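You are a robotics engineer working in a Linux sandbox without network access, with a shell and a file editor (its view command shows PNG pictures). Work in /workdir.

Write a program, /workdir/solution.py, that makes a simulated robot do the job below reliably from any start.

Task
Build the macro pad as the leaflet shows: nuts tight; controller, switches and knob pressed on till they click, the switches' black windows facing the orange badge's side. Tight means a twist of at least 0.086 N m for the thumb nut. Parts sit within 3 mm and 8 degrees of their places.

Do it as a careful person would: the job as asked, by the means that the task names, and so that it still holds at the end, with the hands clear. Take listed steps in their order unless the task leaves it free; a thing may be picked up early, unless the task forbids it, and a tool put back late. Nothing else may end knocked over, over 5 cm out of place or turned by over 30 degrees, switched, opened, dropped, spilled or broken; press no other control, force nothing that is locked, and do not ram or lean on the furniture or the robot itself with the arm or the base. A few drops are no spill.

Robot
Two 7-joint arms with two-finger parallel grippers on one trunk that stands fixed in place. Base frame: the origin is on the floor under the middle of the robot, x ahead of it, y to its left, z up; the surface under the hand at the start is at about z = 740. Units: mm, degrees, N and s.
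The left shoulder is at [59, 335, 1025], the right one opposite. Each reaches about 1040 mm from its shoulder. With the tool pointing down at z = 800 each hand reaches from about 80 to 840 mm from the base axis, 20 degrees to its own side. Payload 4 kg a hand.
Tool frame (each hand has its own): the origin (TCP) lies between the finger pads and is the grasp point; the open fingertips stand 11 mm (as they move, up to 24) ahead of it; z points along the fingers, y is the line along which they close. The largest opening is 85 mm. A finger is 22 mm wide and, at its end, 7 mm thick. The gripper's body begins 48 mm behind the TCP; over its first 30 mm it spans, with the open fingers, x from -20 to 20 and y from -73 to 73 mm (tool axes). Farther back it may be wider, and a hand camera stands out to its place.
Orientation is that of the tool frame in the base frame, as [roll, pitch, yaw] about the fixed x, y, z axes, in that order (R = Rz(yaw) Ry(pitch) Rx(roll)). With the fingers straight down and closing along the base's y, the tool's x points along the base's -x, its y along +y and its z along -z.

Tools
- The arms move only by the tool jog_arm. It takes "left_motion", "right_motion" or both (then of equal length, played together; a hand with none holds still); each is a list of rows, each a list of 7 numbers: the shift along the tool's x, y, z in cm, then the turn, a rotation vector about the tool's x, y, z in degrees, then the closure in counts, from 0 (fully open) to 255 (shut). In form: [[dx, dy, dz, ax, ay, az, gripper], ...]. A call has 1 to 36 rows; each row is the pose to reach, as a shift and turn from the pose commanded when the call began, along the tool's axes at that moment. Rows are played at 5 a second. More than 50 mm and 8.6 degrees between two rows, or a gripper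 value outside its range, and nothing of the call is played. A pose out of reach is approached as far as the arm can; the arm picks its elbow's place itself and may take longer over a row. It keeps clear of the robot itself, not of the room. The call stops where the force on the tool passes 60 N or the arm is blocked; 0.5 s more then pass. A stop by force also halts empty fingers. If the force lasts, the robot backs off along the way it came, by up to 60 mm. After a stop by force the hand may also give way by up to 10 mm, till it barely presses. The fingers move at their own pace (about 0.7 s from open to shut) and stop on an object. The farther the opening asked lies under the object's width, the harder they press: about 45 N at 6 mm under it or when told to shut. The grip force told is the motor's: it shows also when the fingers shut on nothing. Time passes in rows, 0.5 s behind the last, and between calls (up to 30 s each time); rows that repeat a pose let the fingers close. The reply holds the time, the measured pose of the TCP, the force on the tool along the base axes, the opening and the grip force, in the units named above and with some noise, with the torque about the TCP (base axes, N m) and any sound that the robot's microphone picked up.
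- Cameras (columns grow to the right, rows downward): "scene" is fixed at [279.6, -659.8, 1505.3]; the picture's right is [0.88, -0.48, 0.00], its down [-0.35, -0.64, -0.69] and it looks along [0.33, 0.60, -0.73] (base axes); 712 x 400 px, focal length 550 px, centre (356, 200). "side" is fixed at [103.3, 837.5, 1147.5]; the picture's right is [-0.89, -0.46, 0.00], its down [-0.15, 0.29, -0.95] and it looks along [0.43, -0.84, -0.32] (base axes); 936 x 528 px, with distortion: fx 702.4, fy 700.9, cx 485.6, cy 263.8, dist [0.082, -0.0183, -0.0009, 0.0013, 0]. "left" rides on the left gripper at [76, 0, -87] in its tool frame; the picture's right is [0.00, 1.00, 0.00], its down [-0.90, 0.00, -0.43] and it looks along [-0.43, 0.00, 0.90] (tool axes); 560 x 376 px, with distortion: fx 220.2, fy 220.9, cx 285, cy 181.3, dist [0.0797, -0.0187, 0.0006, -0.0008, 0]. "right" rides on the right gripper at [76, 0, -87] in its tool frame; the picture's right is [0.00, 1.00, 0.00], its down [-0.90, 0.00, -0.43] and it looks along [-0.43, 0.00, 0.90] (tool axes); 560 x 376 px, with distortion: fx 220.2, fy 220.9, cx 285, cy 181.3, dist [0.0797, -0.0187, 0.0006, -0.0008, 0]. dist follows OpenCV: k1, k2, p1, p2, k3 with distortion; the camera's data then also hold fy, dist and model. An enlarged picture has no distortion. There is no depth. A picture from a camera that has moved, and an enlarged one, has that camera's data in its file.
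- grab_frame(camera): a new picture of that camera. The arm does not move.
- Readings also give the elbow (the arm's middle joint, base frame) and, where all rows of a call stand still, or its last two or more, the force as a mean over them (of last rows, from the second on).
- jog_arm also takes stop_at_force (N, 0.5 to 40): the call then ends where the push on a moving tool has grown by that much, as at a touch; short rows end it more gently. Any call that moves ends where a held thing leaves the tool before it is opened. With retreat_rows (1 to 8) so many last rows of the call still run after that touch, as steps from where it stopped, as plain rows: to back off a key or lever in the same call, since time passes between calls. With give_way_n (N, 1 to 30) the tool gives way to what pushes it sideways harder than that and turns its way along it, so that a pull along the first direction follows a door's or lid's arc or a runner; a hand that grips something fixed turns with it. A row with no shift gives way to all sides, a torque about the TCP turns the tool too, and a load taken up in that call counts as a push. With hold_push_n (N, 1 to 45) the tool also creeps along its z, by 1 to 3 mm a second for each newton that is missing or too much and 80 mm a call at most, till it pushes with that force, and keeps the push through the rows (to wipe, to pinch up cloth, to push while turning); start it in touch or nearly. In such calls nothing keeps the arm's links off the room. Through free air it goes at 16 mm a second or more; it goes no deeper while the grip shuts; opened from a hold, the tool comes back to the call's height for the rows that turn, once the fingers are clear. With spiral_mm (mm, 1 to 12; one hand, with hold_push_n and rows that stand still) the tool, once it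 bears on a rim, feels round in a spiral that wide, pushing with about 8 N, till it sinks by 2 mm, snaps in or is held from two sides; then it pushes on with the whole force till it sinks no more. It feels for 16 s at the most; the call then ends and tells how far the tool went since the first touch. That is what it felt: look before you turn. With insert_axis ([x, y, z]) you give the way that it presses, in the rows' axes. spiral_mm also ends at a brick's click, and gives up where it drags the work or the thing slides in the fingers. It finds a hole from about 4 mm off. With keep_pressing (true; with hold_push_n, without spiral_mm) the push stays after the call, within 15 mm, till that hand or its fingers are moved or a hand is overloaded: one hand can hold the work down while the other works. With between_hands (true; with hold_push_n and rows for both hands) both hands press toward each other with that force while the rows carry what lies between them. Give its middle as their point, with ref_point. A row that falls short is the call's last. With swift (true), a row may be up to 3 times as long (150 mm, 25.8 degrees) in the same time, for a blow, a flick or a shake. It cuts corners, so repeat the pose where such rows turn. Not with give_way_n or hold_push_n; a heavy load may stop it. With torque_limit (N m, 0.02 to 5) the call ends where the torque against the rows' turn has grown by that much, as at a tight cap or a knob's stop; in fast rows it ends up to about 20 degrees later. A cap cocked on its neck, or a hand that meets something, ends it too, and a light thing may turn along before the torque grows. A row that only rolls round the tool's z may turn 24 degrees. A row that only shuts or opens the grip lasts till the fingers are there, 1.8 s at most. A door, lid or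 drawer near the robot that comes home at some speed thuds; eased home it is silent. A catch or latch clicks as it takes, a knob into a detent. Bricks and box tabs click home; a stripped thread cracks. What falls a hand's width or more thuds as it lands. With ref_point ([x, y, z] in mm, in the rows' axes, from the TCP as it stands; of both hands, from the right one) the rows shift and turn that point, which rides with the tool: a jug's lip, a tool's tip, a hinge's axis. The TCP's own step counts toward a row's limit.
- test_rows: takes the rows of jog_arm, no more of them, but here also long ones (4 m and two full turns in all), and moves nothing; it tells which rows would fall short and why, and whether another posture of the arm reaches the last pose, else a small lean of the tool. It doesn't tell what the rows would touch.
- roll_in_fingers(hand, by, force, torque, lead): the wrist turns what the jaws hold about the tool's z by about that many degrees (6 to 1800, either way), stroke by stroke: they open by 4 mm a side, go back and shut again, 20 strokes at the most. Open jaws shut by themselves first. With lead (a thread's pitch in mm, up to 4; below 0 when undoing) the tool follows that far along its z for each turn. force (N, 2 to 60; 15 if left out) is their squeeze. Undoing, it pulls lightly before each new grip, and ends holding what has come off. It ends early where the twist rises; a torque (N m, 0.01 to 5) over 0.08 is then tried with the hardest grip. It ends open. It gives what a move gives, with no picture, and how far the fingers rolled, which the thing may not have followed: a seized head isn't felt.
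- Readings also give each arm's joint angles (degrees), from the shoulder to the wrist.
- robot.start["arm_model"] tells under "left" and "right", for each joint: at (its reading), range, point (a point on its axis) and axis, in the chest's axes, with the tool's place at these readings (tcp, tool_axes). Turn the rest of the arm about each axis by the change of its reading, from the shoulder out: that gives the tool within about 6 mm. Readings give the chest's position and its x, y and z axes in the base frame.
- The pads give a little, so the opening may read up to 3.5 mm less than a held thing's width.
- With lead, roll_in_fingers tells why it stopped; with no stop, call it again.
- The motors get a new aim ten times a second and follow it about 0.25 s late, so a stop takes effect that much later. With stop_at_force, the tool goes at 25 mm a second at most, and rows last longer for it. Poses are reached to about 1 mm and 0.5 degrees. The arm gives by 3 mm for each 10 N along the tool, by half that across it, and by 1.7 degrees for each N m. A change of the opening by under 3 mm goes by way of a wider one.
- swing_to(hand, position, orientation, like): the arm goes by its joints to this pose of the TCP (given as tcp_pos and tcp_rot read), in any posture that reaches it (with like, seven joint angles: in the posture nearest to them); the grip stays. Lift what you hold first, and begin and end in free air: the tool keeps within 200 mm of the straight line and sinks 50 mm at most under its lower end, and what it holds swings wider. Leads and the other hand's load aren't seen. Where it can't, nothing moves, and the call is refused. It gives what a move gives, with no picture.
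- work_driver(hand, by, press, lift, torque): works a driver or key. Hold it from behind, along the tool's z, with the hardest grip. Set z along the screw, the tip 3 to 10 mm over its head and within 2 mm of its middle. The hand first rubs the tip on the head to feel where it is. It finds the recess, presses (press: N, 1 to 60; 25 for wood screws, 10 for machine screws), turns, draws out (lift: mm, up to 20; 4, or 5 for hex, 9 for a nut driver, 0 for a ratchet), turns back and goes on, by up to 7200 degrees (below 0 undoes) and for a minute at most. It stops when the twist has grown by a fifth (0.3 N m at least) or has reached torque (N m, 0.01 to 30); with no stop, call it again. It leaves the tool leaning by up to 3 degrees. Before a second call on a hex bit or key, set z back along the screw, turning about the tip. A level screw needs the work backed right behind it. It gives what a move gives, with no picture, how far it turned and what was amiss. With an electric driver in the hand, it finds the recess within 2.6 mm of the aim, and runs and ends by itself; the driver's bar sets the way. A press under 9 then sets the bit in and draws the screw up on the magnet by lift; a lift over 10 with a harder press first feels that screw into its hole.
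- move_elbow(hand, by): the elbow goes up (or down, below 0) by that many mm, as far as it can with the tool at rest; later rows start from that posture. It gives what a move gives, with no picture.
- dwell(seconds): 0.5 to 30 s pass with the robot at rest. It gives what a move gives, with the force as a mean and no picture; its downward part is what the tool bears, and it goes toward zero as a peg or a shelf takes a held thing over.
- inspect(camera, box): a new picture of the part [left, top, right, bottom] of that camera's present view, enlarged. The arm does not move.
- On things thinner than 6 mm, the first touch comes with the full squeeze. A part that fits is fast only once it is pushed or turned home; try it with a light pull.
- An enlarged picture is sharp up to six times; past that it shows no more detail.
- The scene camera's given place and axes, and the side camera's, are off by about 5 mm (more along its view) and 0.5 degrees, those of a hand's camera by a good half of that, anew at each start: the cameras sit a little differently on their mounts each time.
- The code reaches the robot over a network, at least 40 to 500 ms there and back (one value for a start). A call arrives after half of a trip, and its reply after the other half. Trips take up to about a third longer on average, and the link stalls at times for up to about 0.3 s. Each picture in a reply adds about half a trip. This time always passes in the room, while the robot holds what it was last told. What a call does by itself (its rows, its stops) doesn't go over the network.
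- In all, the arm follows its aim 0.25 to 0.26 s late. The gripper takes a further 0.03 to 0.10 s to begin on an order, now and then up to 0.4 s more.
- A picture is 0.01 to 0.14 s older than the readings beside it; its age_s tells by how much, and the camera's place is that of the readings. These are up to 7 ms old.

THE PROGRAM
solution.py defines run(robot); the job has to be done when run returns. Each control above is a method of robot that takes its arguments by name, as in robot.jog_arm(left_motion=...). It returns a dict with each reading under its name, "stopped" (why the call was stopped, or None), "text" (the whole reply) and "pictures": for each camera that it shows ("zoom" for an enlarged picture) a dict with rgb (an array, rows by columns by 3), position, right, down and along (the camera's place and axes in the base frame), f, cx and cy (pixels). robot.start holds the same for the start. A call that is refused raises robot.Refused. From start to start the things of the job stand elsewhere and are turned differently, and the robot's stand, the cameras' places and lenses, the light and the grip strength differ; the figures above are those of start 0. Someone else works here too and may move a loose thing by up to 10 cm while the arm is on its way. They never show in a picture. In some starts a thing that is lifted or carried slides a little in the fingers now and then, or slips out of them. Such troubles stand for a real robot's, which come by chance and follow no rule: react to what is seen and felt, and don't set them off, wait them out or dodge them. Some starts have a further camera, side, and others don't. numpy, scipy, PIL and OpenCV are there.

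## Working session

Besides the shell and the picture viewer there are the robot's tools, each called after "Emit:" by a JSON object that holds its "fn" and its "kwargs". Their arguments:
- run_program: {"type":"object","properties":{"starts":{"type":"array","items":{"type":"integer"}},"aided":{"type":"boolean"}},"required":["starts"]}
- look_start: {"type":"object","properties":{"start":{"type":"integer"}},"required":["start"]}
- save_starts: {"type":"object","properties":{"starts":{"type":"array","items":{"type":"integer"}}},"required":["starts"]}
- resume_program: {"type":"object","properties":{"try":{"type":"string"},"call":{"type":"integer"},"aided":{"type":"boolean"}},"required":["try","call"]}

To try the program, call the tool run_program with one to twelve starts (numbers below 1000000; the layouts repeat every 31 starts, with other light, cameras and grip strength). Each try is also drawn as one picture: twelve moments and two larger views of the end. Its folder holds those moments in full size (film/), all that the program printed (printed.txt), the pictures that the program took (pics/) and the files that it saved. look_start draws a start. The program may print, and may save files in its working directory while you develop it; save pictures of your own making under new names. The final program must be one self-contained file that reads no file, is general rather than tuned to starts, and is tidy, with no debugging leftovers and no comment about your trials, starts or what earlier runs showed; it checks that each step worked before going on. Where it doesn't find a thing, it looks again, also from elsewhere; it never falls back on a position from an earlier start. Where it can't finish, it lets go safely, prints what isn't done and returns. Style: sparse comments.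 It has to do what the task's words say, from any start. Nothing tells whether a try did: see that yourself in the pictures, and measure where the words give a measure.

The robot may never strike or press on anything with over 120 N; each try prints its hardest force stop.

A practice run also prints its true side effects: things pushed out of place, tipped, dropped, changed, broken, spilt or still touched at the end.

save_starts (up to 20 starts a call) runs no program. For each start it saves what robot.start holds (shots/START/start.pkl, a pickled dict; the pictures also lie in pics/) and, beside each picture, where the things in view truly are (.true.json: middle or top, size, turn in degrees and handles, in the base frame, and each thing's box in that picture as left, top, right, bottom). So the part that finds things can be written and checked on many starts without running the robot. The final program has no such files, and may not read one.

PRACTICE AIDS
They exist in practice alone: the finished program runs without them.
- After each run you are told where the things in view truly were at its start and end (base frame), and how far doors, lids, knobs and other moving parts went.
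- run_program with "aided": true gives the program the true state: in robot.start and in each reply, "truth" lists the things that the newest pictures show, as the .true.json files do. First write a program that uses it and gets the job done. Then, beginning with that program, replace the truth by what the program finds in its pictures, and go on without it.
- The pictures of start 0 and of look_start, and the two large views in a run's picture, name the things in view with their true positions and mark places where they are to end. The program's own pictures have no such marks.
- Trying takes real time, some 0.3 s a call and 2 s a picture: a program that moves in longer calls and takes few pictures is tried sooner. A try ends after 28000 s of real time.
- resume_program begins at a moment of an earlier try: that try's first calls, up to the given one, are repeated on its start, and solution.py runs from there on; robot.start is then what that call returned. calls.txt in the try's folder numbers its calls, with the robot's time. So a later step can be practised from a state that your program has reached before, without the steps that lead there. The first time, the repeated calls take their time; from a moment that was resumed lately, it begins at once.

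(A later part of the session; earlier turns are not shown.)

Emit:
{"fn": "run_program", "kwargs": {"starts": [10,1,5,12]}}

```text
start 10: the program ran to its end; ended at 3006 s after 1554 calls; force stops 1, the hardest at 60 N; side effects: none; picture: runs/027_start10/film.png
truly, at the start (base frame, mm): steel base middle [507.0, 39.0, 754.0], turned -132.0 degrees; bottom frame middle [592.0, 294.0, 754.0], turned -78.0 degrees; pad circuit board middle [508.0, 277.0, 762.0], turned -78.0 degrees; spacer frame middle [425.0, 260.0, 754.0], turned -78.0 degrees; switch plate middle [675.0, 311.0, 753.0], turned -78.0 degrees; thumb nut middle [630.0, 45.0, 745.0], turned 119.0 degrees; thumb nut middle [707.0, 115.0, 745.0], turned 159.0 degrees; thumb nut middle [593.0, -282.0, 745.0], turned -82.0 degrees; thumb nut middle [658.0, -38.0, 745.0], turned 100.0 degrees; plug-in controller middle [661.0, 114.0, 746.0], turned 161.0 degrees; pad switch middle [431.0, -193.0, 747.0], turned 74.0 degrees; pad switch middle [739.0, -251.0, 751.0], turned -6.0 degrees; pad switch middle [655.0, -88.0, 749.0], turned -136.0 degrees; pad switch middle [762.0, -130.0, 748.0], turned -5.0 degrees; pad switch middle [528.0, -91.0, 747.0], turned -115.0 degrees; pad switch middle [489.0, -81.0, 747.0], turned 173.0 degrees
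truly, at the end (base frame, mm): steel base middle [509.0, 41.0, 754.0], turned -133.0 degrees; bottom frame middle [509.0, 41.0, 752.0], turned -133.0 degrees; pad circuit board middle [510.0, 41.0, 765.0], turned -133.0 degrees; spacer frame middle [509.0, 42.0, 758.0], turned -133.0 degrees; switch plate middle [510.0, 41.0, 761.0], turned -133.0 degrees; thumb nut middle [579.0, 88.0, 767.0], turned -164.0 degrees; thumb nut middle [551.0, 114.0, 767.0], turned 81.0 degrees; thumb nut middle [465.0, -30.0, 767.0], turned 127.0 degrees; thumb nut middle [442.0, -9.0, 767.0], turned 40.0 degrees; plug-in controller middle [556.0, 81.0, 767.0], turned -133.0 degrees; pad switch middle [530.0, 49.0, 761.0], turned -133.0 degrees; pad switch middle [516.0, 61.0, 761.0], turned -133.0 degrees; pad switch middle [477.0, 19.0, 761.0], turned -133.0 degrees; pad switch middle [490.0, 33.0, 761.0], turned -132.0 degrees; pad switch middle [529.0, 75.0, 761.0], turned -133.0 degrees; pad switch middle [491.0, 6.0, 761.0], turned -132.0 degrees
1515 2934s] held [-0.02 -0.03  0.02] tilt 2.28 score 0.94 agree 0.98 view 436
[1516 2934s] slot knob <[-0.13 -0.07 -0.  ] tilt 0.0 yaw 0.1> 0.96 view 437
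[1516 2934s] marks [ 0.05 -0.06 -0.  ] 0.68
[1520 2941s] pressed 8 [-0.14 -0.95  9.66] [ 0.   0.6 -0.2]
[1523 2944s] pressed 8 [-0.1  -0.31  9.66] [-0.5  0.4  0.8]
[1524 2962s] spiral the left tool went since the first touch: [2.4, 1.5, 0.0] | stops so far: 1, the hardest at 60 N
knob: the knob did not go into its place
[1525 2963s] TROUBLE the knob did not go into its place
[1527 2966s] set down 0.53 lean 2.26 opening 17.7
[1555 3006s] END

start 1: the program ran to its end; ended at 3011 s after 1472 calls; force stops 0; side effects: none; picture: runs/027_start1/film.png
truly, at the start (base frame, mm): steel base middle [540.0, 87.0, 754.0], turned -178.0 degrees; bottom frame middle [742.0, 326.0, 754.0], turned -85.0 degrees; pad circuit board middle [502.0, 270.0, 750.0], turned -70.0 degrees; spacer frame middle [573.0, 311.0, 754.0], turned -85.0 degrees; switch plate middle [827.0, 333.0, 753.0], turned -85.0 degrees; thumb nut middle [675.0, 159.0, 745.0], turned 46.0 degrees; thumb nut middle [718.0, 79.0, 745.0], turned 64.0 degrees; thumb nut middle [700.0, -15.0, 745.0], turned -107.0 degrees; thumb nut middle [480.0, -238.0, 745.0], turned -132.0 degrees; plug-in controller middle [728.0, 36.0, 746.0], turned -72.0 degrees; pad switch middle [586.0, 21.0, 747.0], turned 39.0 degrees; pad switch middle [728.0, -300.0, 747.0], turned -5.0 degrees; pad switch middle [681.0, 40.0, 747.0], turned 150.0 degrees; pad switch middle [515.0, 17.0, 747.0], turned 5.0 degrees; pad switch middle [681.0, -213.0, 752.0], turned -111.0 degrees; pad switch middle [632.0, -45.0, 748.0], turned -36.0 degrees
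truly, at the end (base frame, mm): steel base middle [463.0, 241.0, 754.0], turned -80.0 degrees; bottom frame middle [463.0, 241.0, 752.0], turned -80.0 degrees; pad circuit board middle [463.0, 241.0, 765.0], turned -80.0 degrees; spacer frame middle [463.0, 241.0, 758.0], turned -80.0 degrees; switch plate middle [463.0, 241.0, 761.0], turned -80.0 degrees; thumb nut middle [463.0, 158.0, 767.0], turned 120.0 degrees; thumb nut middle [467.0, 325.0, 767.0], turned 108.0 degrees; thumb nut middle [430.0, 318.0, 767.0], turned -85.0 degrees; thumb nut middle [493.0, 163.0, 767.0], turned 141.0 degrees; plug-in controller middle [459.0, 302.0, 767.0], turned -80.0 degrees; pad switch middle [472.0, 243.0, 762.0], turned -80.0 degrees; pad switch middle [453.0, 240.0, 761.0], turned -80.0 degrees; pad switch middle [465.0, 280.0, 761.0], turned -80.0 degrees; pad switch middle [469.0, 262.0, 762.0], turned -79.0 degrees; pad switch middle [479.0, 205.0, 761.0], turned -80.0 degrees; pad switch middle [447.0, 277.0, 761.0], turned -80.0 degrees
1.87  3.15 69.29]
yellow switch 8: test drop
[1439 2957s] TROUBLE test drop
[1465 2990s] pad <[-0.05  0.02  0.03] tilt 0.0 yaw 0.0> 0.83
[1465 2990s] stray [ 75.   -12.77  27.6 ] {'yellow switch': np.float64(2.31)}
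[1465 2990s] stray [76.21 13.05 27.6 ] {'yellow switch': np.float64(2.28)}
[1465 2990s] stray [-74.51  18.61  27.6 ] {'yellow switch': np.float64(2.2)}
[1465 2990s] stray [-73.26 -18.29  27.6 ] {'yellow switch': np.float64(2.19)}
[1469 2998s] examined [463.55 165.37 767.4 ] [(np.float64(0.44), 'yellow switch')] <[463.29 159.34 768.02] tilt 76.4 yaw -1.7> views 438
[1473 3010s] END

start 5: the program ran to its end; ended at 3011 s after 1254 calls; force stops 0; side effects: none; picture: runs/027_start5/film.png
truly, at the start (base frame, mm): steel base middle [437.0, 33.0, 754.0], turned 161.0 degrees; bottom frame middle [634.0, 287.0, 754.0], turned -81.0 degrees; pad circuit board middle [550.0, 274.0, 762.0], turned -81.0 degrees; spacer frame middle [466.0, 261.0, 754.0], turned -81.0 degrees; switch plate middle [718.0, 300.0, 753.0], turned -81.0 degrees; thumb nut middle [677.0, 108.0, 745.0], turned -49.0 degrees; thumb nut middle [722.0, 85.0, 745.0], turned -90.0 degrees; thumb nut middle [809.0, -128.0, 745.0], turned -29.0 degrees; thumb nut middle [416.0, -117.0, 745.0], turned -105.0 degrees; plug-in controller middle [572.0, 128.0, 746.0], turned 62.0 degrees; pad switch middle [427.0, -59.0, 747.0], turned -113.0 degrees; pad switch middle [735.0, -13.0, 747.0], turned -129.0 degrees; pad switch middle [756.0, 42.0, 747.0], turned -44.0 degrees; pad switch middle [634.0, -44.0, 747.0], turned -17.0 degrees; pad switch middle [561.0, -329.0, 753.0], turned -61.0 degrees; pad switch middle [694.0, -320.0, 747.0], turned 22.0 degrees
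truly, at the end (base frame, mm): steel base middle [436.0, 52.0, 754.0], turned 167.0 degrees; bottom frame middle [436.0, 53.0, 752.0], turned 167.0 degrees; pad circuit board middle [436.0, 53.0, 765.0], turned 167.0 degrees; spacer frame middle [436.0, 53.0, 758.0], turned 167.0 degrees; switch plate middle [436.0, 52.0, 761.0], turned 167.0 degrees; thumb nut middle [359.0, 85.0, 767.0], turned -31.0 degrees; thumb nut middle [520.0, 53.0, 767.0], turned -30.0 degrees; thumb nut middle [809.0, -128.0, 745.0], turned -29.0 degrees; thumb nut middle [512.0, 16.0, 767.0], turned -174.0 degrees; plug-in controller middle [572.0, 128.0, 746.0], turned 62.0 degrees; pad switch middle [427.0, -59.0, 747.0], turned -113.0 degrees; pad switch middle [735.0, -13.0, 747.0], turned -129.0 degrees; pad switch middle [756.0, 42.0, 747.0], turned -44.0 degrees; pad switch middle [634.0, -44.0, 747.0], turned -17.0 degrees; pad switch middle [561.0, -329.0, 753.0], turned -61.0 degrees; pad switch middle [694.0, -320.0, 747.0], turned 22.0 degrees
.3] 16.2 0.09 60 
[1248 2997s] stroke [529.5  10.2 791.2] [ 0.3 -0.2  0. ] 16.2 0.01 0 stopped in row 2 (left hand): the torque grew by the amount asked; the commanded pose is now the measured one
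[1252 3009s] tightened [529.2   9.4 791.2] [-0.8 -1.3  0.5] 15.5 0.12 60 
[1254 3010s]    SLIP stopped in row 4 (left hand): the held thing left the tool; the commanded pose i [[504.8, 76.4, 847.1], [360.2, -443.3, 929.9]]
While clearing the hands: the left hand did not get there: stopped in row 4 (left hand): the held thing left the tool; the commanded pose is now the measured one
[1255 3011s] END

start 12: the program ran to its end; ended at 1229 s after 691 calls; force stops 0; side effects: none; picture: runs/027_start12/film.png
truly, at the start (base frame, mm): steel base middle [467.0, 68.0, 754.0], turned -1.0 degrees; bottom frame middle [681.0, 344.0, 754.0], turned -78.0 degrees; pad circuit board middle [822.0, 424.0, 759.0], turned 24.0 degrees; spacer frame middle [515.0, 307.0, 754.0], turned -78.0 degrees; switch plate middle [764.0, 362.0, 753.0], turned -77.0 degrees; thumb nut middle [700.0, -303.0, 745.0], turned 163.0 degrees; thumb nut middle [761.0, -151.0, 745.0], turned 54.0 degrees; thumb nut middle [763.0, -316.0, 745.0], turned 177.0 degrees; thumb nut middle [378.0, -118.0, 745.0], turned -12.0 degrees; plug-in controller middle [636.0, 84.0, 746.0], turned -154.0 degrees; pad switch middle [605.0, -46.0, 747.0], turned -159.0 degrees; pad switch middle [429.0, -41.0, 747.0], turned 136.0 degrees; pad switch middle [647.0, -137.0, 751.0], turned -170.0 degrees; pad switch middle [599.0, 3.0, 747.0], turned -43.0 degrees; pad switch middle [698.0, -171.0, 751.0], turned -169.0 degrees; pad switch middle [464.0, -160.0, 747.0], turned -41.0 degrees
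truly, at the end (base frame, mm): steel base middle [468.0, 68.0, 754.0], turned -2.0 degrees; bottom frame middle [468.0, 68.0, 752.0], turned -2.0 degrees; pad circuit board middle [469.0, 69.0, 765.0], turned -2.0 degrees; spacer frame middle [468.0, 69.0, 758.0], turned -2.0 degrees; switch plate middle [469.0, 68.0, 761.0], turned -2.0 degrees; thumb nut middle [386.0, 52.0, 767.0], turned -94.0 degrees; thumb nut middle [550.0, 51.0, 767.0], turned -40.0 degrees; thumb nut middle [830.0, -331.0, 745.0], turned 178.0 degrees; thumb nut middle [387.0, 90.0, 767.0], turned 51.0 degrees; plug-in controller middle [636.0, 84.0, 746.0], turned -154.0 degrees; pad switch middle [605.0, -46.0, 747.0], turned -159.0 degrees; pad switch middle [429.0, -41.0, 747.0], turned 136.0 degrees; pad switch middle [647.0, -137.0, 751.0], turned -170.0 degrees; pad switch middle [599.0, 3.0, 747.0], turned -43.0 degrees; pad switch middle [698.0, -171.0, 751.0], turned -169.0 degrees; pad switch middle [464.0, -160.0, 747.0], turned -41.0 degrees
ight hand has no way to take hold
[684 1213s] pad <[0.02 0.09 0.1 ] tilt 0.0 yaw 0.1> 0.81
[689 1222s] examined [ 826.06 -328.21  749.7 ] [(np.float64(0.9), 'thumb nut')] <[ 831.22 -331.9   737.93] tilt 0.1 yaw 2.7> views 254
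thumb nut 4: the right hand has no way to take hold
[689 1222s] TROUBLE the right hand has no way to take hold
LEFT ['thumb nut 4', 'controller', 'green switch 1', 'green switch 2', 'yellow switch 1', 'yellow switch 2', 'yellow switch 3', 'yellow switch 4', 'yellow switch 5', 'yellow switch 6', 'yellow switch 7', 'yellow switch 8', 'knob', 'final check']
[691 1229s] END
```

```bash
cd /workdir; wc -l src/*.py dev/*.py; ls
```

```text
   438 src/a_core.py
   416 src/b_fit.py
    71 src/c_parts.py
   266 src/d_chart.py
   102 src/e_grips.py
   208 src/f_hands.py
   612 src/g_job.py
    44 dev/ba0.py
    43 dev/ba1.py
    97 dev/base.py
   136 dev/dbg.py
    19 dev/e1.py
    23 dev/e2.py
    89 dev/e3.py
    73 dev/e3lib.py
    17 dev/e4.py
    19 dev/e5.py
     9 dev/ed.py
    95 dev/env.py
    78 dev/mock.py
    16 dev/mont.py
    14 dev/t.py
     4 dev/t2.py
     8 dev/t3.py
    13 dev/t4.py
     7 dev/truth.py
  2917 total
dev
pics
runs
shots
solution.py
src
start0
```

```bash
cd /workdir; cat src/g_job.py
```

```text
# ---------------------------------------------------------------- the stack of plates

class Stacker(Hands):
    def __init__(self, robot):
        super().__init__(robot)
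        self.stack, self.mounted = [], []
        self.loose, self.berths = {}, []

    def blockers(self, plate):
        """The mounted parts, for the top plate at this pose."""
        return [(plate.raised(-PLATES[-1].seat) @ slot.pose, slot.shape.solids) for slot in self.mounted]

    def due(self):
        """The plate that goes on next."""
        return next((sheet for sheet in [BASE] + PLATES if sheet not in self.stack), None)

    def locate(self, sheet):
        """Where the chart shows a plate that is not yet on the stack."""
        if sheet not in self.loose:
            others = [self.locate(plate) for plate in PLATES] if sheet is BASE else [] if sheet is self.due() else [self.pad]
            self.loose[sheet] = self.chart.find_sheet(sheet, [pose for pose in others if pose])
        return self.loose[sheet]

    def view_along(self, arm, sheet, pose, places=(-52, 52), zoom=2.6):
        points = pose([(x, 0, sheet.thick) for x in places])
        return [self.peek(arm, point, zoom) for point in points[::1 if norm(points[0] - arm.aim.p) < norm(points[-1] - arm.aim.p) else -1]]

    def measure(self, arm, sheet, guess):
        """The pose of a plate from a rough guess, and the pictures that showed it."""
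        if guess is None:
            raise Setback(f"the {sheet.name} is not in sight")
        views = self.view_along(arm, sheet, guess)
        level = guess.level().at_height(self.table)
        lying = [guess] + [level.raised(z) for z in (0, 7, 13, 24)]
        leaning = [level.raised(12) @ Pose((0, 0, 0), turn(tilt)) for tilt in ((0, 9, 0), (0, -9, 0), (18, 0, 0), (-18, 0, 0))]
        rounds = [(lying, 0), (leaning, 0), (lying, 10), (lying, -10), (lying[:3], 20), (lying[:3], -20), (lying[:3], 38), (lying[:3], -38)]
        doubt = (9, 9, 5, 6, 6, 9)
        if sheet is BASE:
            rounds, doubt = [([level], shift) for shift in (0, 10, -10)], (9, 9, 0.3, 0.2, 0.2, 9)
        found = []
        for starts, shift in rounds:
            fits = [refine(sheet, start, views, (6, 4, 2.5, 1.5, 0.8, 0.5), (start, doubt)) for q in starts for start in [q @ Pose(EX * shift)]]
            pose = max(fits, key=lambda fit: fit[1])[0]
            found += [refine(sheet, start, views, (1.5, 0.8, 0.5), (start, doubt), self.blockers(start)) for start in (pose, flipped(pose))]
            pose, score = max(found, key=lambda fit: fit[1])
            if score > 0.82:
                break
        note(sheet.name, pose, "scores", [round(fit[1], 2) for fit in found], "from guess", pose.p - guess.p)
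        if score < 0.6:
            raise Setback(f"the {sheet.name} is not where it was seen")
        return pose, views

    def take_sheet(self, arm, sheet, pose, views, onward=lambda grip: math.inf):
        clutter = Clutter(views, pose(sheet.corners), self.table, 115)
        for other, at in self.loose.items():
            if at and other is not sheet:
                clutter.add_plate(at, other.thick)
        floor = self.table
        if self.pad:
            top = self.stack[-1].seat + self.stack[-1].thick
            clutter.add_plate(self.pad, top)
            floor += top * bool(np.abs(self.pad.inv()(pose(box(60, 0, (0,))))[:, 1]).max() < 6 and pose.p[2] > floor + top - 2)
        grip = self.choose(arm, sheet_grips(sheet, pose, floor), clutter, onward)
        self.take(arm, sheet, pose, grip)
        self.loose.pop(sheet, None)
        if pose.tilt < 2.5 and abs(pose.p[2] - self.table - RACK) < 2 and all(norm(pose.p - berth.p) > 30 for berth in self.berths):
            self.berths.append(pose.level().at_height(self.table + RACK))
        return grip

    def put_sheet_aside(self, arm):
        """Lays the held plate where one lay on the rack, or else on bare table."""
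        sheet, now = arm.load, arm.pose @ arm.held
        near = vec(470, 0, 0) if sheet is BASE else self.pad.p + EY * 120 * arm.side
        arms = self.arms if sheet is BASE else {arm, self.handiest(self.pad.p)}
        places = []
        for by in range(-90, 91, 15):
            R = rz(now.yaw + by)
            spot, cost = self.bare_spot(near, 52 if sheet is BASE else 46, arms, span=R[:, 0] * 72)
            places.append((cost + abs(by), Pose(spot, R)))
        others = [self.locate(plate) for plate in PLATES if plate not in self.stack and plate is not sheet]
        for berth in self.berths if sheet is not BASE else ():
            if all(beyond(other, berth(box(80, 20, (0,)))).min() > 10 for other in others if other):
                places += [(abs(wrap(at.yaw - now.yaw)) / 3 + norm(at.p - arm.shoulder) / 2 - 600, at) for at in (berth, flipped(berth))]
        options = []
        for cost, at in places:
            awkward = sum(not arm.reaches(at @ Pose(EZ * 20, tool_down(way))) for way in (0, 180))
            options.append((cost + (0, 60, 900)[awkward], at @ arm.held.inv()))
        tool = self.cheapest(arm, options, arm.opening)
        if tool is None:
            raise Setback(f"there is no room for the {sheet.name}")
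        self.set_down(arm, tool, 45)
        self.loose[sheet] = tool @ arm.held
        self.chart.occupy(self.loose[sheet])

    def cover_of(self, arm, sheet, pose):
        """Another plate that lies over this one, with its pose and pictures."""
        points = pose(level_grid((0, 0), sheet.thick / 2, 4, 47, 15).reshape(-1, 3))
        for other in PLATES:
            guess = None if other is sheet or other in self.stack else self.locate(other)
            if guess and beyond(guess, points).min() < 5:
                try:
                    at, views = self.measure(arm, other, guess)
                except Setback:
                    continue
                self.loose[other] = at
                shared = points[beyond(at, points) < 1.5]
                if len(shared) and at.inv()(shared)[:, 2].mean() < other.thick / 2:
                    return other, at, views
        return None

    def uncover(self, sheet, *also):
        """Measures a loose plate, after moving aside any that lies over it."""
        for _ in PLATES:
            guess = self.locate(sheet)
            arm = self.handiest(guess.p, *also) if guess else None
            pose, views = self.measure(arm, sheet, guess)
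            self.loose[sheet] = pose
            cover = self.cover_of(arm, sheet, pose)
            if not cover:
                return arm, pose, views
            self.take_sheet(arm, *cover)
            self.put_sheet_aside(arm)
        raise Setback(f"the {sheet.name} stays covered")

    def place_base(self):
        """Finds the base, and brings it nearer if either hand could not work on it."""
        for _ in range(3):
            arm = self.handiest(self.locate(BASE).p) if self.locate(BASE) else None
            pose, views = self.measure(arm, BASE, self.locate(BASE))
            ends = pose([(-70, 0, 0), (70, 0, 0)])
            if all(norm((end - hand.shoulder)[:2]) < 706 for end in ends for hand in self.arms) and ends[:, 0].min() > 315:
                self.follow_pad(views, pose)
                self.stack.append(BASE)
                del self.loose[BASE]
                return
            self.take_sheet(arm, BASE, pose, views)
            self.put_sheet_aside(arm)
        raise Setback("the base is still out of reach")

    def follow_pad(self, views, pose):
        """Takes the pad's pose from that of its top plate and from the studs' tips."""
        pad = pose.level().at_height(self.table)
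        if not self.mounted:
            pad = refine(Flat(STUD_TIPS), pad, views, (0.9, 0.6), (pad, (0.4, 0.4, 0.05, 0.02, 0.02, 0.3)))[0].level()
        self.pad = pad.at_height(self.table)

    def find_pad(self):
        """Measures the pad anew, and returns pictures of all of it."""
        top = self.stack[-1]
        for again in (False, True):
            arm, guess = self.handiest(self.pad.p), self.pad.raised(top.seat)
            views = self.view_along(arm, top, guess, (-68, 0, 68), 2.3)
            pose, score = refine(top, guess, views, (3, 2, 1.2, 0.7, 0.5), (guess, (3, 3, 0.2, 0.1, 0.1, 2)), self.blockers(guess))
            note("pad", guess.inv() @ pose, score)
            if score > 0.55 or again:
                self.follow_pad(views, pose)
                return views
            cover = self.due() and self.locate(self.due())
            if cover and norm((cover.p - self.pad.p)[:2]) < 70:
                return views
            found = self.chart.find_sheet(top) or guess
            self.pad = self.measure(self.handiest(found.p), top, found)[0].level().at_height(self.table)

    def beside_pad(self, arm, tool):
        options = [self.over(tool).moved(self.pad.R[:, 1] * y) for y in (-78, 78)]
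        return self.cheapest(arm, [(self.effort(arm, q) - min(self.chart.room[self.chart.cell(q.p)], 40) / 20, q) for q in options], arm.opening)

    def check_held_plate(self, arm):
        """Corrects the held plate's pose by a picture, and makes sure that the pad is still beside it."""
        sheet, guess, camera = arm.load, arm.pose @ arm.held, View(arm.lens, arm)
        end = min((1, -1), key=lambda end: norm(guess(EX * 92 * end) - camera.pos) + 1000 * (camera.margin(camera.project(guess(EX * 92 * end))) < 8))
        view = arm.look(guess(EX * 62 * end), 1.4)
        fits = []
        for x, pitch in ((0, 0), (0, 6), (0, -6), (5, 0), (-5, 0), (0, 14), (0, -14)):
            start = guess @ Pose((x, 0, 0), turn([0, pitch, 0]))
            fits.append(refine(sheet, start, [view], (3, 2, 1.2, 0.7, 0.5), (start, (4, 1, 2, 1, 4, 1.5))))
            if fits[-1][1] > 0.9:
                break
        pose, score = max(fits, key=lambda fit: fit[1])
        top, below = self.stack[-1], self.pad.raised(self.stack[-1].seat)
        seen, clear = refine(top, below, [view], (3, 1.5, 0.8), (below, (3, 3, 0.2, 0.1, 0.1, 2)), [(pose, sheet.solids)])
        note("held", guess.inv() @ pose, score, len(fits), "pad", below.inv() @ seen, clear, "view", view.n)
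        if score < 0.6:
            return False
        arm.held = arm.pose.inv() @ pose
        if clear < 0.4 or norm(seen.p - below.p) > 3:
            raise Setback("the pad is not where it was")
        return True

    def lower_plate(self, arm, sheet):
        """Brings the held plate onto the studs and tells whether it went on."""
        for _ in range(3):
            seat = self.pad.raised(sheet.seat)
            stage = self.beside_pad(arm, seat @ arm.held.inv())
            if stage is None:
                return False
            self.travel(arm, stage, rest=2)
            if not self.check_held_plate(arm):
                return False
            tool = seat @ arm.held.inv()
            if not self.allows(arm, tool, arm.opening):
                return False
            hover = tool.raised(STUD_TOP + 3 - sheet.seat)
            self.travel(arm, hover.raised(8))
            arm.move(hover, step=4)
            self.align(arm, hover)
            met = arm.feel(tool.raised(2.5), 4, 2.5)
            note("lowered", met, seat.inv() @ arm.pose @ arm.held)
            if (arm.pose @ arm.held).p[2] - self.table < STUD_TOP - 3:
                self.let_go(arm)
                return True
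            arm.move(hover.raised(6), step=5)
        raise Setback(f"the {sheet.name} did not go onto the studs")

    @staticmethod
    def align(arm, goal):
        """Nudges the tool until the holes at both ends of its plate are over the studs."""
        for _ in range(5):
            off, spin = (goal.p - arm.pose.p) * vec(1, 1, 0), rotvec(goal.R @ arm.pose.R.T)
            if norm(off) + abs(spin[2]) * 1.43 <= 0.55:
                return
            arm.play([Pose(arm.aim.p + 0.7 * off, turn(0.7 * spin) @ arm.aim.R)] * 2)

    def press_at(self, arm, point, force):
        """Presses down with shut fingers; returns how far above the point they stopped."""
        tool = self.cheapest(arm, [(self.effort(arm, q), q) for way in (90, -90)
                                   for q in [Pose(point + EZ * tip_ahead(0), tool_down(self.pad.yaw + way))]], 0)
        if tool is None:
            raise Setback("the place to press is out of reach")
        self.travel(arm, tool.raised(22), grip=0)
        arm.move(tool.raised(8), step=5)
        arm.feel(tool.raised(-10), force, 2.5)
        height = arm.pose.p[2] - tool.p[2]
        arm.move(Pose(arm.aim.p, tool.R).at_height(tool.p[2] + 20))
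        return height

    def seat_plate(self, arm, sheet):
        """Tells whether the plate lies flat on the stack, if need be after a light press on its high end."""
        seat = self.pad.raised(sheet.seat)
        for _ in range(3):
            views = self.view_along(arm, sheet, seat)
            starts = [seat @ Pose((0, 0, z), turn([0, pitch, 0])) for z, pitch in ((0, 0), (4, 0), (4, 3), (4, -3))]
            pose, score = max((refine(sheet, start, views, (2, 1.2, 0.7, 0.5), (start, (2, 2, 3, 3, 3, 2))) for start in starts), key=lambda fit: fit[1])
            ends = np.array([(-80, 0, sheet.thick), (80, 0, sheet.thick)])
            off = pose(ends) - seat(ends)
            note("laid", seat.inv() @ pose, score, "ends", off[:, 2])
            if score < 0.6 or np.abs(off[:, :2]).max() > 2.5 or off[:, 2].min() < -2.5:
                break
            if off[:, 2].max() < 1.6:
                self.stack.append(sheet)
                self.loose.pop(sheet, None)
                self.follow_pad(views, pose)
                return True
            self.press_at(arm, pose(ends)[off[:, 2].argmax()], 6)
        return False

    def lay_plate(self, sheet):
        for _ in range(4):
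            arm, pose, views = self.uncover(sheet, self.pad.p)
            if norm((pose.p - self.pad.p)[:2]) < 3 and abs(wrap(pose.yaw - self.pad.yaw)) < 3 and self.seat_plate(arm, sheet):
                return

            def onward(grip):
                tool = self.pad.raised(sheet.seat) @ pose.inv() @ grip.tool
                return self.effort(arm, tool, grip.tool) if self.allows(arm, tool, grip.width) and self.beside_pad(arm, tool) else math.inf

            if not (self.take_sheet(arm, sheet, pose, views, onward).final and self.lower_plate(arm, sheet)):
                self.put_sheet_aside(arm)
            elif self.seat_plate(arm, sheet):
                return
            else:
                break
        raise Setback(f"the {sheet.name} does not lie flat on the stack")


# ---------------------------------------------------------------- the small parts

class Builder(Stacker):
    def __init__(self, robot):
        super().__init__(robot)
        self.doubted, self.wanted = [], None

    def examine(self, arm, sighting, wanted, visits):
        """Looks closely at a sighting: the merit, shape and pose of what lies there, and the picture from above."""
        point, odds = sighting.point, sighting.odds
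        above = self.peek(arm, point, 3.2, turned=90 * bool(visits))
< truncated lines 289-321 >
...ts, 0.62):
                sighting.odds[wanted] = min(odds, 1) * 0.5 * ramp(score, 0.45, 0.8) * (shape is wanted)
            elif shape is wanted:
                self.doubted.pop()
                self.chart.sightings.remove(sighting)
                return arm, pose, above
            else:
                sighting.odds = {shape: 1.0}

    def mounting_turn(self, arm, slot, held):
        """The tool's orientation in which the held part goes into its slot."""
        target = self.pad @ slot.pose
        if slot.shape is NUT:
            return tool_down(bearing(target.p - arm.shoulder) + arm.side * 150)
        if slot.shape is KNOB:
            ways = [Pose(target.p + EZ * 30, tool_down(target.yaw + way)) for way in (0, 180)]
            return min(ways, key=lambda tool: abs(arm.twist(tool) - 140)).R
        return target.R @ held.R.T.round()

    def stage(self, arm, R, point):
        """A pose from which the camera sees the point from above and the held part against bare table."""
        options = []
        for x, y in product((76, 56, 36, 10, -15), (0, 20, -20, 38, -38, 56, -56)):
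            pose = self.over(Pose(point - R @ vec(x, y, 0), R))
            behind = pose((-40, 0, 88))
            crowd = max(18 - beyond(self.pad, behind), 0) + max(16 - self.chart.room[self.chart.cell(behind)], 0) / 10
            options.append((math.hypot(76 - x, y) / 25 + crowd + norm(pose.p - arm.aim.p) / 80, pose))
        return self.cheapest(arm, options, 20)

    def check_held(self, arm):
        """Corrects the held part's pose by a picture, and tells whether it still sits as it was taken."""
        shape, guess = arm.load, arm.pose @ arm.held
        view = arm.look(guess(shape.middle), 4.5)
        pose, score = refine(shape, guess, [view], (2.5, 1.5, 1.0, 0.6, 0.4), (guess, (1.5, 1.5, 0.3, 3, 3, 0.1 if shape.round else 2)))
        held = arm.pose.inv() @ pose
        shift, tilt = held(shape.hold.tips) - arm.held(shape.hold.tips), angle(held.R[:, 2], -EZ)
        note("held", shift, "tilt", tilt, "score", score, "agree", agreement(shape, pose, view), "view", view.n)
        arm.held = held
        return arm.holds() and norm(shift) < 1.6 and tilt < 7 and score > 0.3

    def find_slot(self, arm, slot):
        view = arm.look((self.pad @ slot.pose).p, 2.8)
        top = self.pad.raised(PLATES[-1].seat)
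        pose, score = refine(PLATES[-1], top, [view], (2.5, 1.5, 0.8, 0.5), (top, (2, 2, 0.1, 0.1, 0.1, 1)), self.blockers(top))
        note("slot", slot.name, top.inv() @ pose, score, "view", view.n)
        if score < 0.3:
            raise Setback("the pad is not where it was")
        self.pad = pad = pose.level().at_height(self.table)
        if slot.marks:
            pad, score = refine(slot.marks, pad, [view], (0.8, 0.5), (pad, (0.4, 0.4, 0.05, 0.02, 0.02, 0.02)))
            note("marks", self.pad.inv()(pad.p), score)
        return pad @ slot.pose

    def mount(self, arm, slot):
        """Makes the held part fast in its slot. Returns False if it has to be gripped anew first."""
        hold = slot.shape.hold
        for attempt in range(2):
            stage = self.stage(arm, self.mounting_turn(arm, slot, arm.held), (self.pad @ slot.pose).p)
            if stage is None:
                return False
            self.travel(arm, stage, rest=2)
            if not self.check_held(arm):
                return False
            target = self.find_slot(arm, slot)
            R = self.mounting_turn(arm, slot, arm.held)
            tool = Pose(target.p - R @ arm.held.p, R)
            self.travel(arm, tool.raised(hold.hover + 7))
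            for search in (False, attempt > 0):
                arm.move(tool.raised(hold.hover), step=3.5)
                arm.settle(tool)
                if (self.screw_on if slot.shape is NUT else self.press_on)(arm, slot, tool, search):
                    return True
                arm.move(arm.aim.raised(3), step=3)
        raise Setback(f"the {slot.name} did not go into its place")

    @staticmethod
    def feel_for_hole(arm, force):
        arm.play([arm.aim] * 2, hold_push_n=force, spiral_mm=2.5)
        note("spiral", extra(arm.link.last))

    def press_on(self, arm, slot, tool, search):
        hold, clicks = slot.shape.hold, self.link.clicks
        for force in (8, 16, 28):
            arm.feel(tool.raised(-8), force, 2)
            note("pressed", force, tool.inv()(arm.pose.p) * vec(1, 1, -1), arm.force)
            if search and force == 8 and arm.pose.p[2] - tool.p[2] > hold.rim:
                self.feel_for_hole(arm, 10)
            height = arm.pose.p[2] - tool.p[2]
            if self.link.clicks > clicks or height > hold.rim:
                break
        if self.link.clicks == clicks and height > 2.5:
            return False
        self.let_go(arm, 3.2)
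        if self.link.clicks <= clicks and not self.press_home(arm, slot):
            raise Setback(f"the {slot.name} did not click home")
        return True

    def press_home(self, arm, slot):
        """Presses on a part in its slot with the fingertips and tells whether it is home."""
        hold, clicks = slot.shape.hold, self.link.clicks
        height = self.press_at(arm, (self.pad @ slot.pose)((0, hold.tips[1] / 2, hold.top)), 25)
        note("pressed with the fingertips", float(height), self.link.clicks - clicks)
        return self.link.clicks > clicks or abs(height) < 1

    def screw_on(self, arm, slot, tool, search):
        met = arm.feel(tool.raised(1), 3, 1.5)
        note("nut at", met, tool.inv()(arm.pose.p) * vec(1, 1, -1))
        if search and arm.pose.p[2] - tool.p[2] > NUT.hold.rim:
            self.feel_for_hole(arm, 6)
        if not met or arm.pose.p[2] - tool.p[2] > NUT.hold.rim:
            return False
        self.tighten(arm, slot)
        return True

    def tighten(self, arm, slot):
        """Spins the nut down in quick strokes with a light grip, tightens it slowly with a hard one, and feels where its top is."""
        arm.load, middle, tight = None, arm.aim, False
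        light, hard, apart = (NUT.hold.width + by for by in (-4, -10, 5.5))
        rolls = [*range(0, 145, 24), 144, *range(144, -145, -24), -144, *range(-144, 1, 24)]
        for _ in range(12):
            stroke = [Pose(middle.p - EZ * PITCH * 0.8 * (k > 20), middle.R @ rz(roll)) for k, roll in enumerate(rolls)]
            reply = arm.play(stroke, [light] * 8 + [apart] * 14 + [light] * 7, torque_limit=0.07)
            note("stroke", arm.pose.p, arm.force, arm.opening, arm.read("ft_torque")[2], round(rotvec(middle.R.T @ arm.pose.R)[2]), extra(reply))
            middle = middle.at_height(max(arm.aim.p[2], self.table + DECK + NUT.hold.tips[2] + tip_ahead(0) - 0.5))
            if reply["stopped"] or reply["short"]:
                arm.set_grip(apart)
                arm.move(middle)
                arm.set_grip(hard)
                tight = arm.play([middle @ Pose((0, 0, 0), rz(roll)) for roll in range(2, 61, 2)], torque_limit=NUT_TWIST)["stopped"]
                note("tightened", arm.pose.p, arm.force, arm.opening, arm.read("ft_torque")[2], round(rotvec(middle.R.T @ arm.pose.R)[2]), extra(self.link.last))
                arm.set_grip(apart)
                if tight:
                    break
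                arm.move(middle)
            elif not arm.holds():
                break
        arm.move(arm.aim.raised(25))
        height = self.press_at(arm, (self.pad @ slot.pose)((0, 0, NUT.hold.top)), 3)
        note("nut top", float(height))
        if not tight or abs(height) > 1.2:
            raise Setback(f"the {slot.name} did not come tight")

    def finish_in_place(self, arm, slot, pose):
        """Tells whether a part that already sits in its slot could be made fast there."""
        shape, off = slot.shape, (self.pad @ slot.pose).inv() @ pose
        if norm(off.p[:2]) > 2 or off.tilt > 10 or off.p[2] > shape.hold.hover + 1.5 or (abs(off.yaw) > 8 and not shape.round):
            return False
        if shape is not NUT:
            return self.press_home(arm, slot)
        tool = Pose(pose(NUT.hold.tips) + EZ * tip_ahead(0), self.mounting_turn(arm, slot, None))
        self.travel(arm, tool.raised(20), NUT.hold.width + 6)
        if arm.feel(tool, 3.5):
            return False
        self.tighten(arm, slot)
        return True

    def put_part_aside(self, arm, arms):
        """Sets the held part down on bare table, as upright as the wrist can."""
        shape, held = arm.load, arm.held
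        lean = righting_lean(held.R[:, 2])[0]
        avoid = [(s.point, 48) for s in self.chart.sightings] + [(self.pad((x, 0, 0)), 100) for x in (-60, 0, 60)]
        spot = self.bare_spot((arm.aim.p + self.pad.p) / 2, 45, arms, avoid)[0]
        options = []
        for yaw, share in product(range(0, 360, 15), (1, 0.9, 0.75, 0.5)):
            R = tool_down(yaw, lean * share)
            tool = Pose(spot - R @ held(shape.middle), R)
            tool = tool.raised(self.table - (tool @ held)(shape.corners)[:, 2].min())
            awkward = sum(not arm.reaches(grip.tool) for grip in final_grips(shape, (tool @ held).level(), 0)) if not shape.round else 0
            options.append((self.effort(arm, tool) + 3 * awkward + abs(lean) * (1 - share) * 2, tool))
        tool = self.cheapest(arm, options, arm.opening + SPARE_OPENING)
        if tool is None:
            raise Setback(f"there is no room for the {shape.name}")
        self.set_down(arm, tool, 16)
        self.chart.sightings.append(Sighting(spot + EZ * 10, {shape: 2.0}, 0, 35))

    def fit_part(self, slot):
        self.wanted = shape = slot.shape
        for _ in range(7):
            arm, pose, above = self.find_part(slot)
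            if self.finish_in_place(arm, slot, pose):
                self.mounted.append(slot)
                return
            clutter = Clutter([above], pose(shape.corners), self.table, 45)
            clutter.add_plate(self.pad, DECK)
            floor = max(pose(shape.corners)[:, 2].min(), self.table + DECK * bool(beyond(self.pad, pose(shape.middle)) < 0))
            place = (self.pad @ slot.pose).p

            def onward(grip):
                held = grip.tool.inv() @ pose
                R = self.mounting_turn(arm, slot, held)
                tool = Pose(place - R @ held.p, R)
                return self.effort(arm, tool, grip.tool) if arm.reaches(tool, 3) and arm.reaches(self.over(tool)) and self.stage(arm, R, place) else math.inf

            grips = [grip for kind in (final_grips, moving_grips, rough_grips) for grip in kind(shape, pose, floor)]
            grip = self.choose(arm, grips, clutter, onward)
            self.take(arm, shape, pose, grip)
            if grip.final and self.mount(arm, slot):
                self.mounted.append(slot)
                return
            self.put_part_aside(arm, {arm, self.handiest(place)})
        raise Setback(f"the {slot.name} did not go into its place")

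    def take_stock(self):
        """Surveys the table and the pad afresh."""
        self.survey()
        self.loose = {}
        if self.pad is None:
            return
        views = self.find_pad()
        self.chart.sightings = [s for s in self.chart.sightings if beyond(self.pad, s.point) > 7 and abs(s.point[1]) < 490]
        if self.wanted:
            strays = sorted((stray for view in views for stray in spot_strays(view, self.pad, self.mounted)), key=lambda stray: -stray[0])
            close = [Sighting(point, {self.wanted: 2 + area / 200}, 0, 0) for area, point in strays if beyond(self.pad, point) < 4]
            close += [seen for view in views for seen in spot_things(view, self.table) if 4 < beyond(self.pad, seen.point) < 20]
            close = [seen for k, seen in enumerate(close) if all(norm((seen.point - other.point)[:2]) > 11 for other in close[:k])]
            for seen in close:
                note("stray", self.pad.inv()(seen.point), {shape.name: round(odds, 2) for shape, odds in seen.odds.items()})
                self.chart.forget(seen.point)
            self.chart.sightings += close

    def check_work(self):
        """Looks the pad over and presses on any part that looks wrong, or on all if clicks are missing."""
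        views = self.find_pad()
        wrong = [self.pad.inv()(point) for view in views for _, point in spot_strays(view, self.pad, self.mounted)]
        note("check", wrong, "clicks", self.link.clicks)
        snapped = [slot for slot in SLOTS if slot.shape is not NUT]
        for slot in snapped:
            if slot not in self.mounted:
                self.fit_part(slot)
            elif self.link.clicks < len(snapped) or any(norm((point - slot.pose.p)[:2]) < 8 for point in wrong):
                if not self.press_home(self.handiest(self.pad.p), slot):
                    self.mounted.remove(slot)
                    self.wanted = slot.shape
                    raise Setback(f"the {slot.name} is not home")

    def free_hands(self):
        for arm in self.arms:
            arm.resync()
            if arm.load and arm.holds():
                if arm.load in SHAPES:
                    self.put_part_aside(arm, [arm])
                else:
                    self.put_sheet_aside(arm)
            arm.load = None

    def steps(self):
        yield "survey of the table", self.survey
        for arm in self.arms:
            yield f"calibration of the {arm.name} camera", partial(self.calibrate, arm)
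        yield BASE.name, self.place_base
        for sheet in PLATES:
            yield sheet.name, partial(self.lay_plate, sheet)
        yield "survey of the small parts", self.take_stock
        for slot in SLOTS:
            yield slot.name, partial(self.fit_part, slot)
        yield "final check", self.check_work

    def persist(self, name, step):
        for attempt in range(8):
            try:
                if attempt:
                    self.free_hands()
                    self.take_stock()
                step()
                return True
            except Exception as trouble:
                print(f"{name}: {trouble}")
                note("TROUBLE", trouble_text(trouble))
        return False

    def build(self, first=0):
        """Does the steps in their order and returns the names of those that are not done."""
        steps = list(self.steps())
        for k, (name, step) in list(enumerate(steps))[first:]:
            note("STEP", k, name, checkpoint(self, k))
            if not self.persist(name, step):
                return [name for name, _ in steps[k:]]
        return []

    def finish(self):
        for action in (self.free_hands, *(partial(self.park, arm) for arm in self.arms)):
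            try:
                action()
            except Setback as trouble:
                print(f"While clearing the hands: {trouble}")


def run(robot):
    builder = Builder(robot)
    left = builder.build()
    builder.finish()
    print("Not done: " + ", ".join(left) if left else "The macro pad is built.")
```

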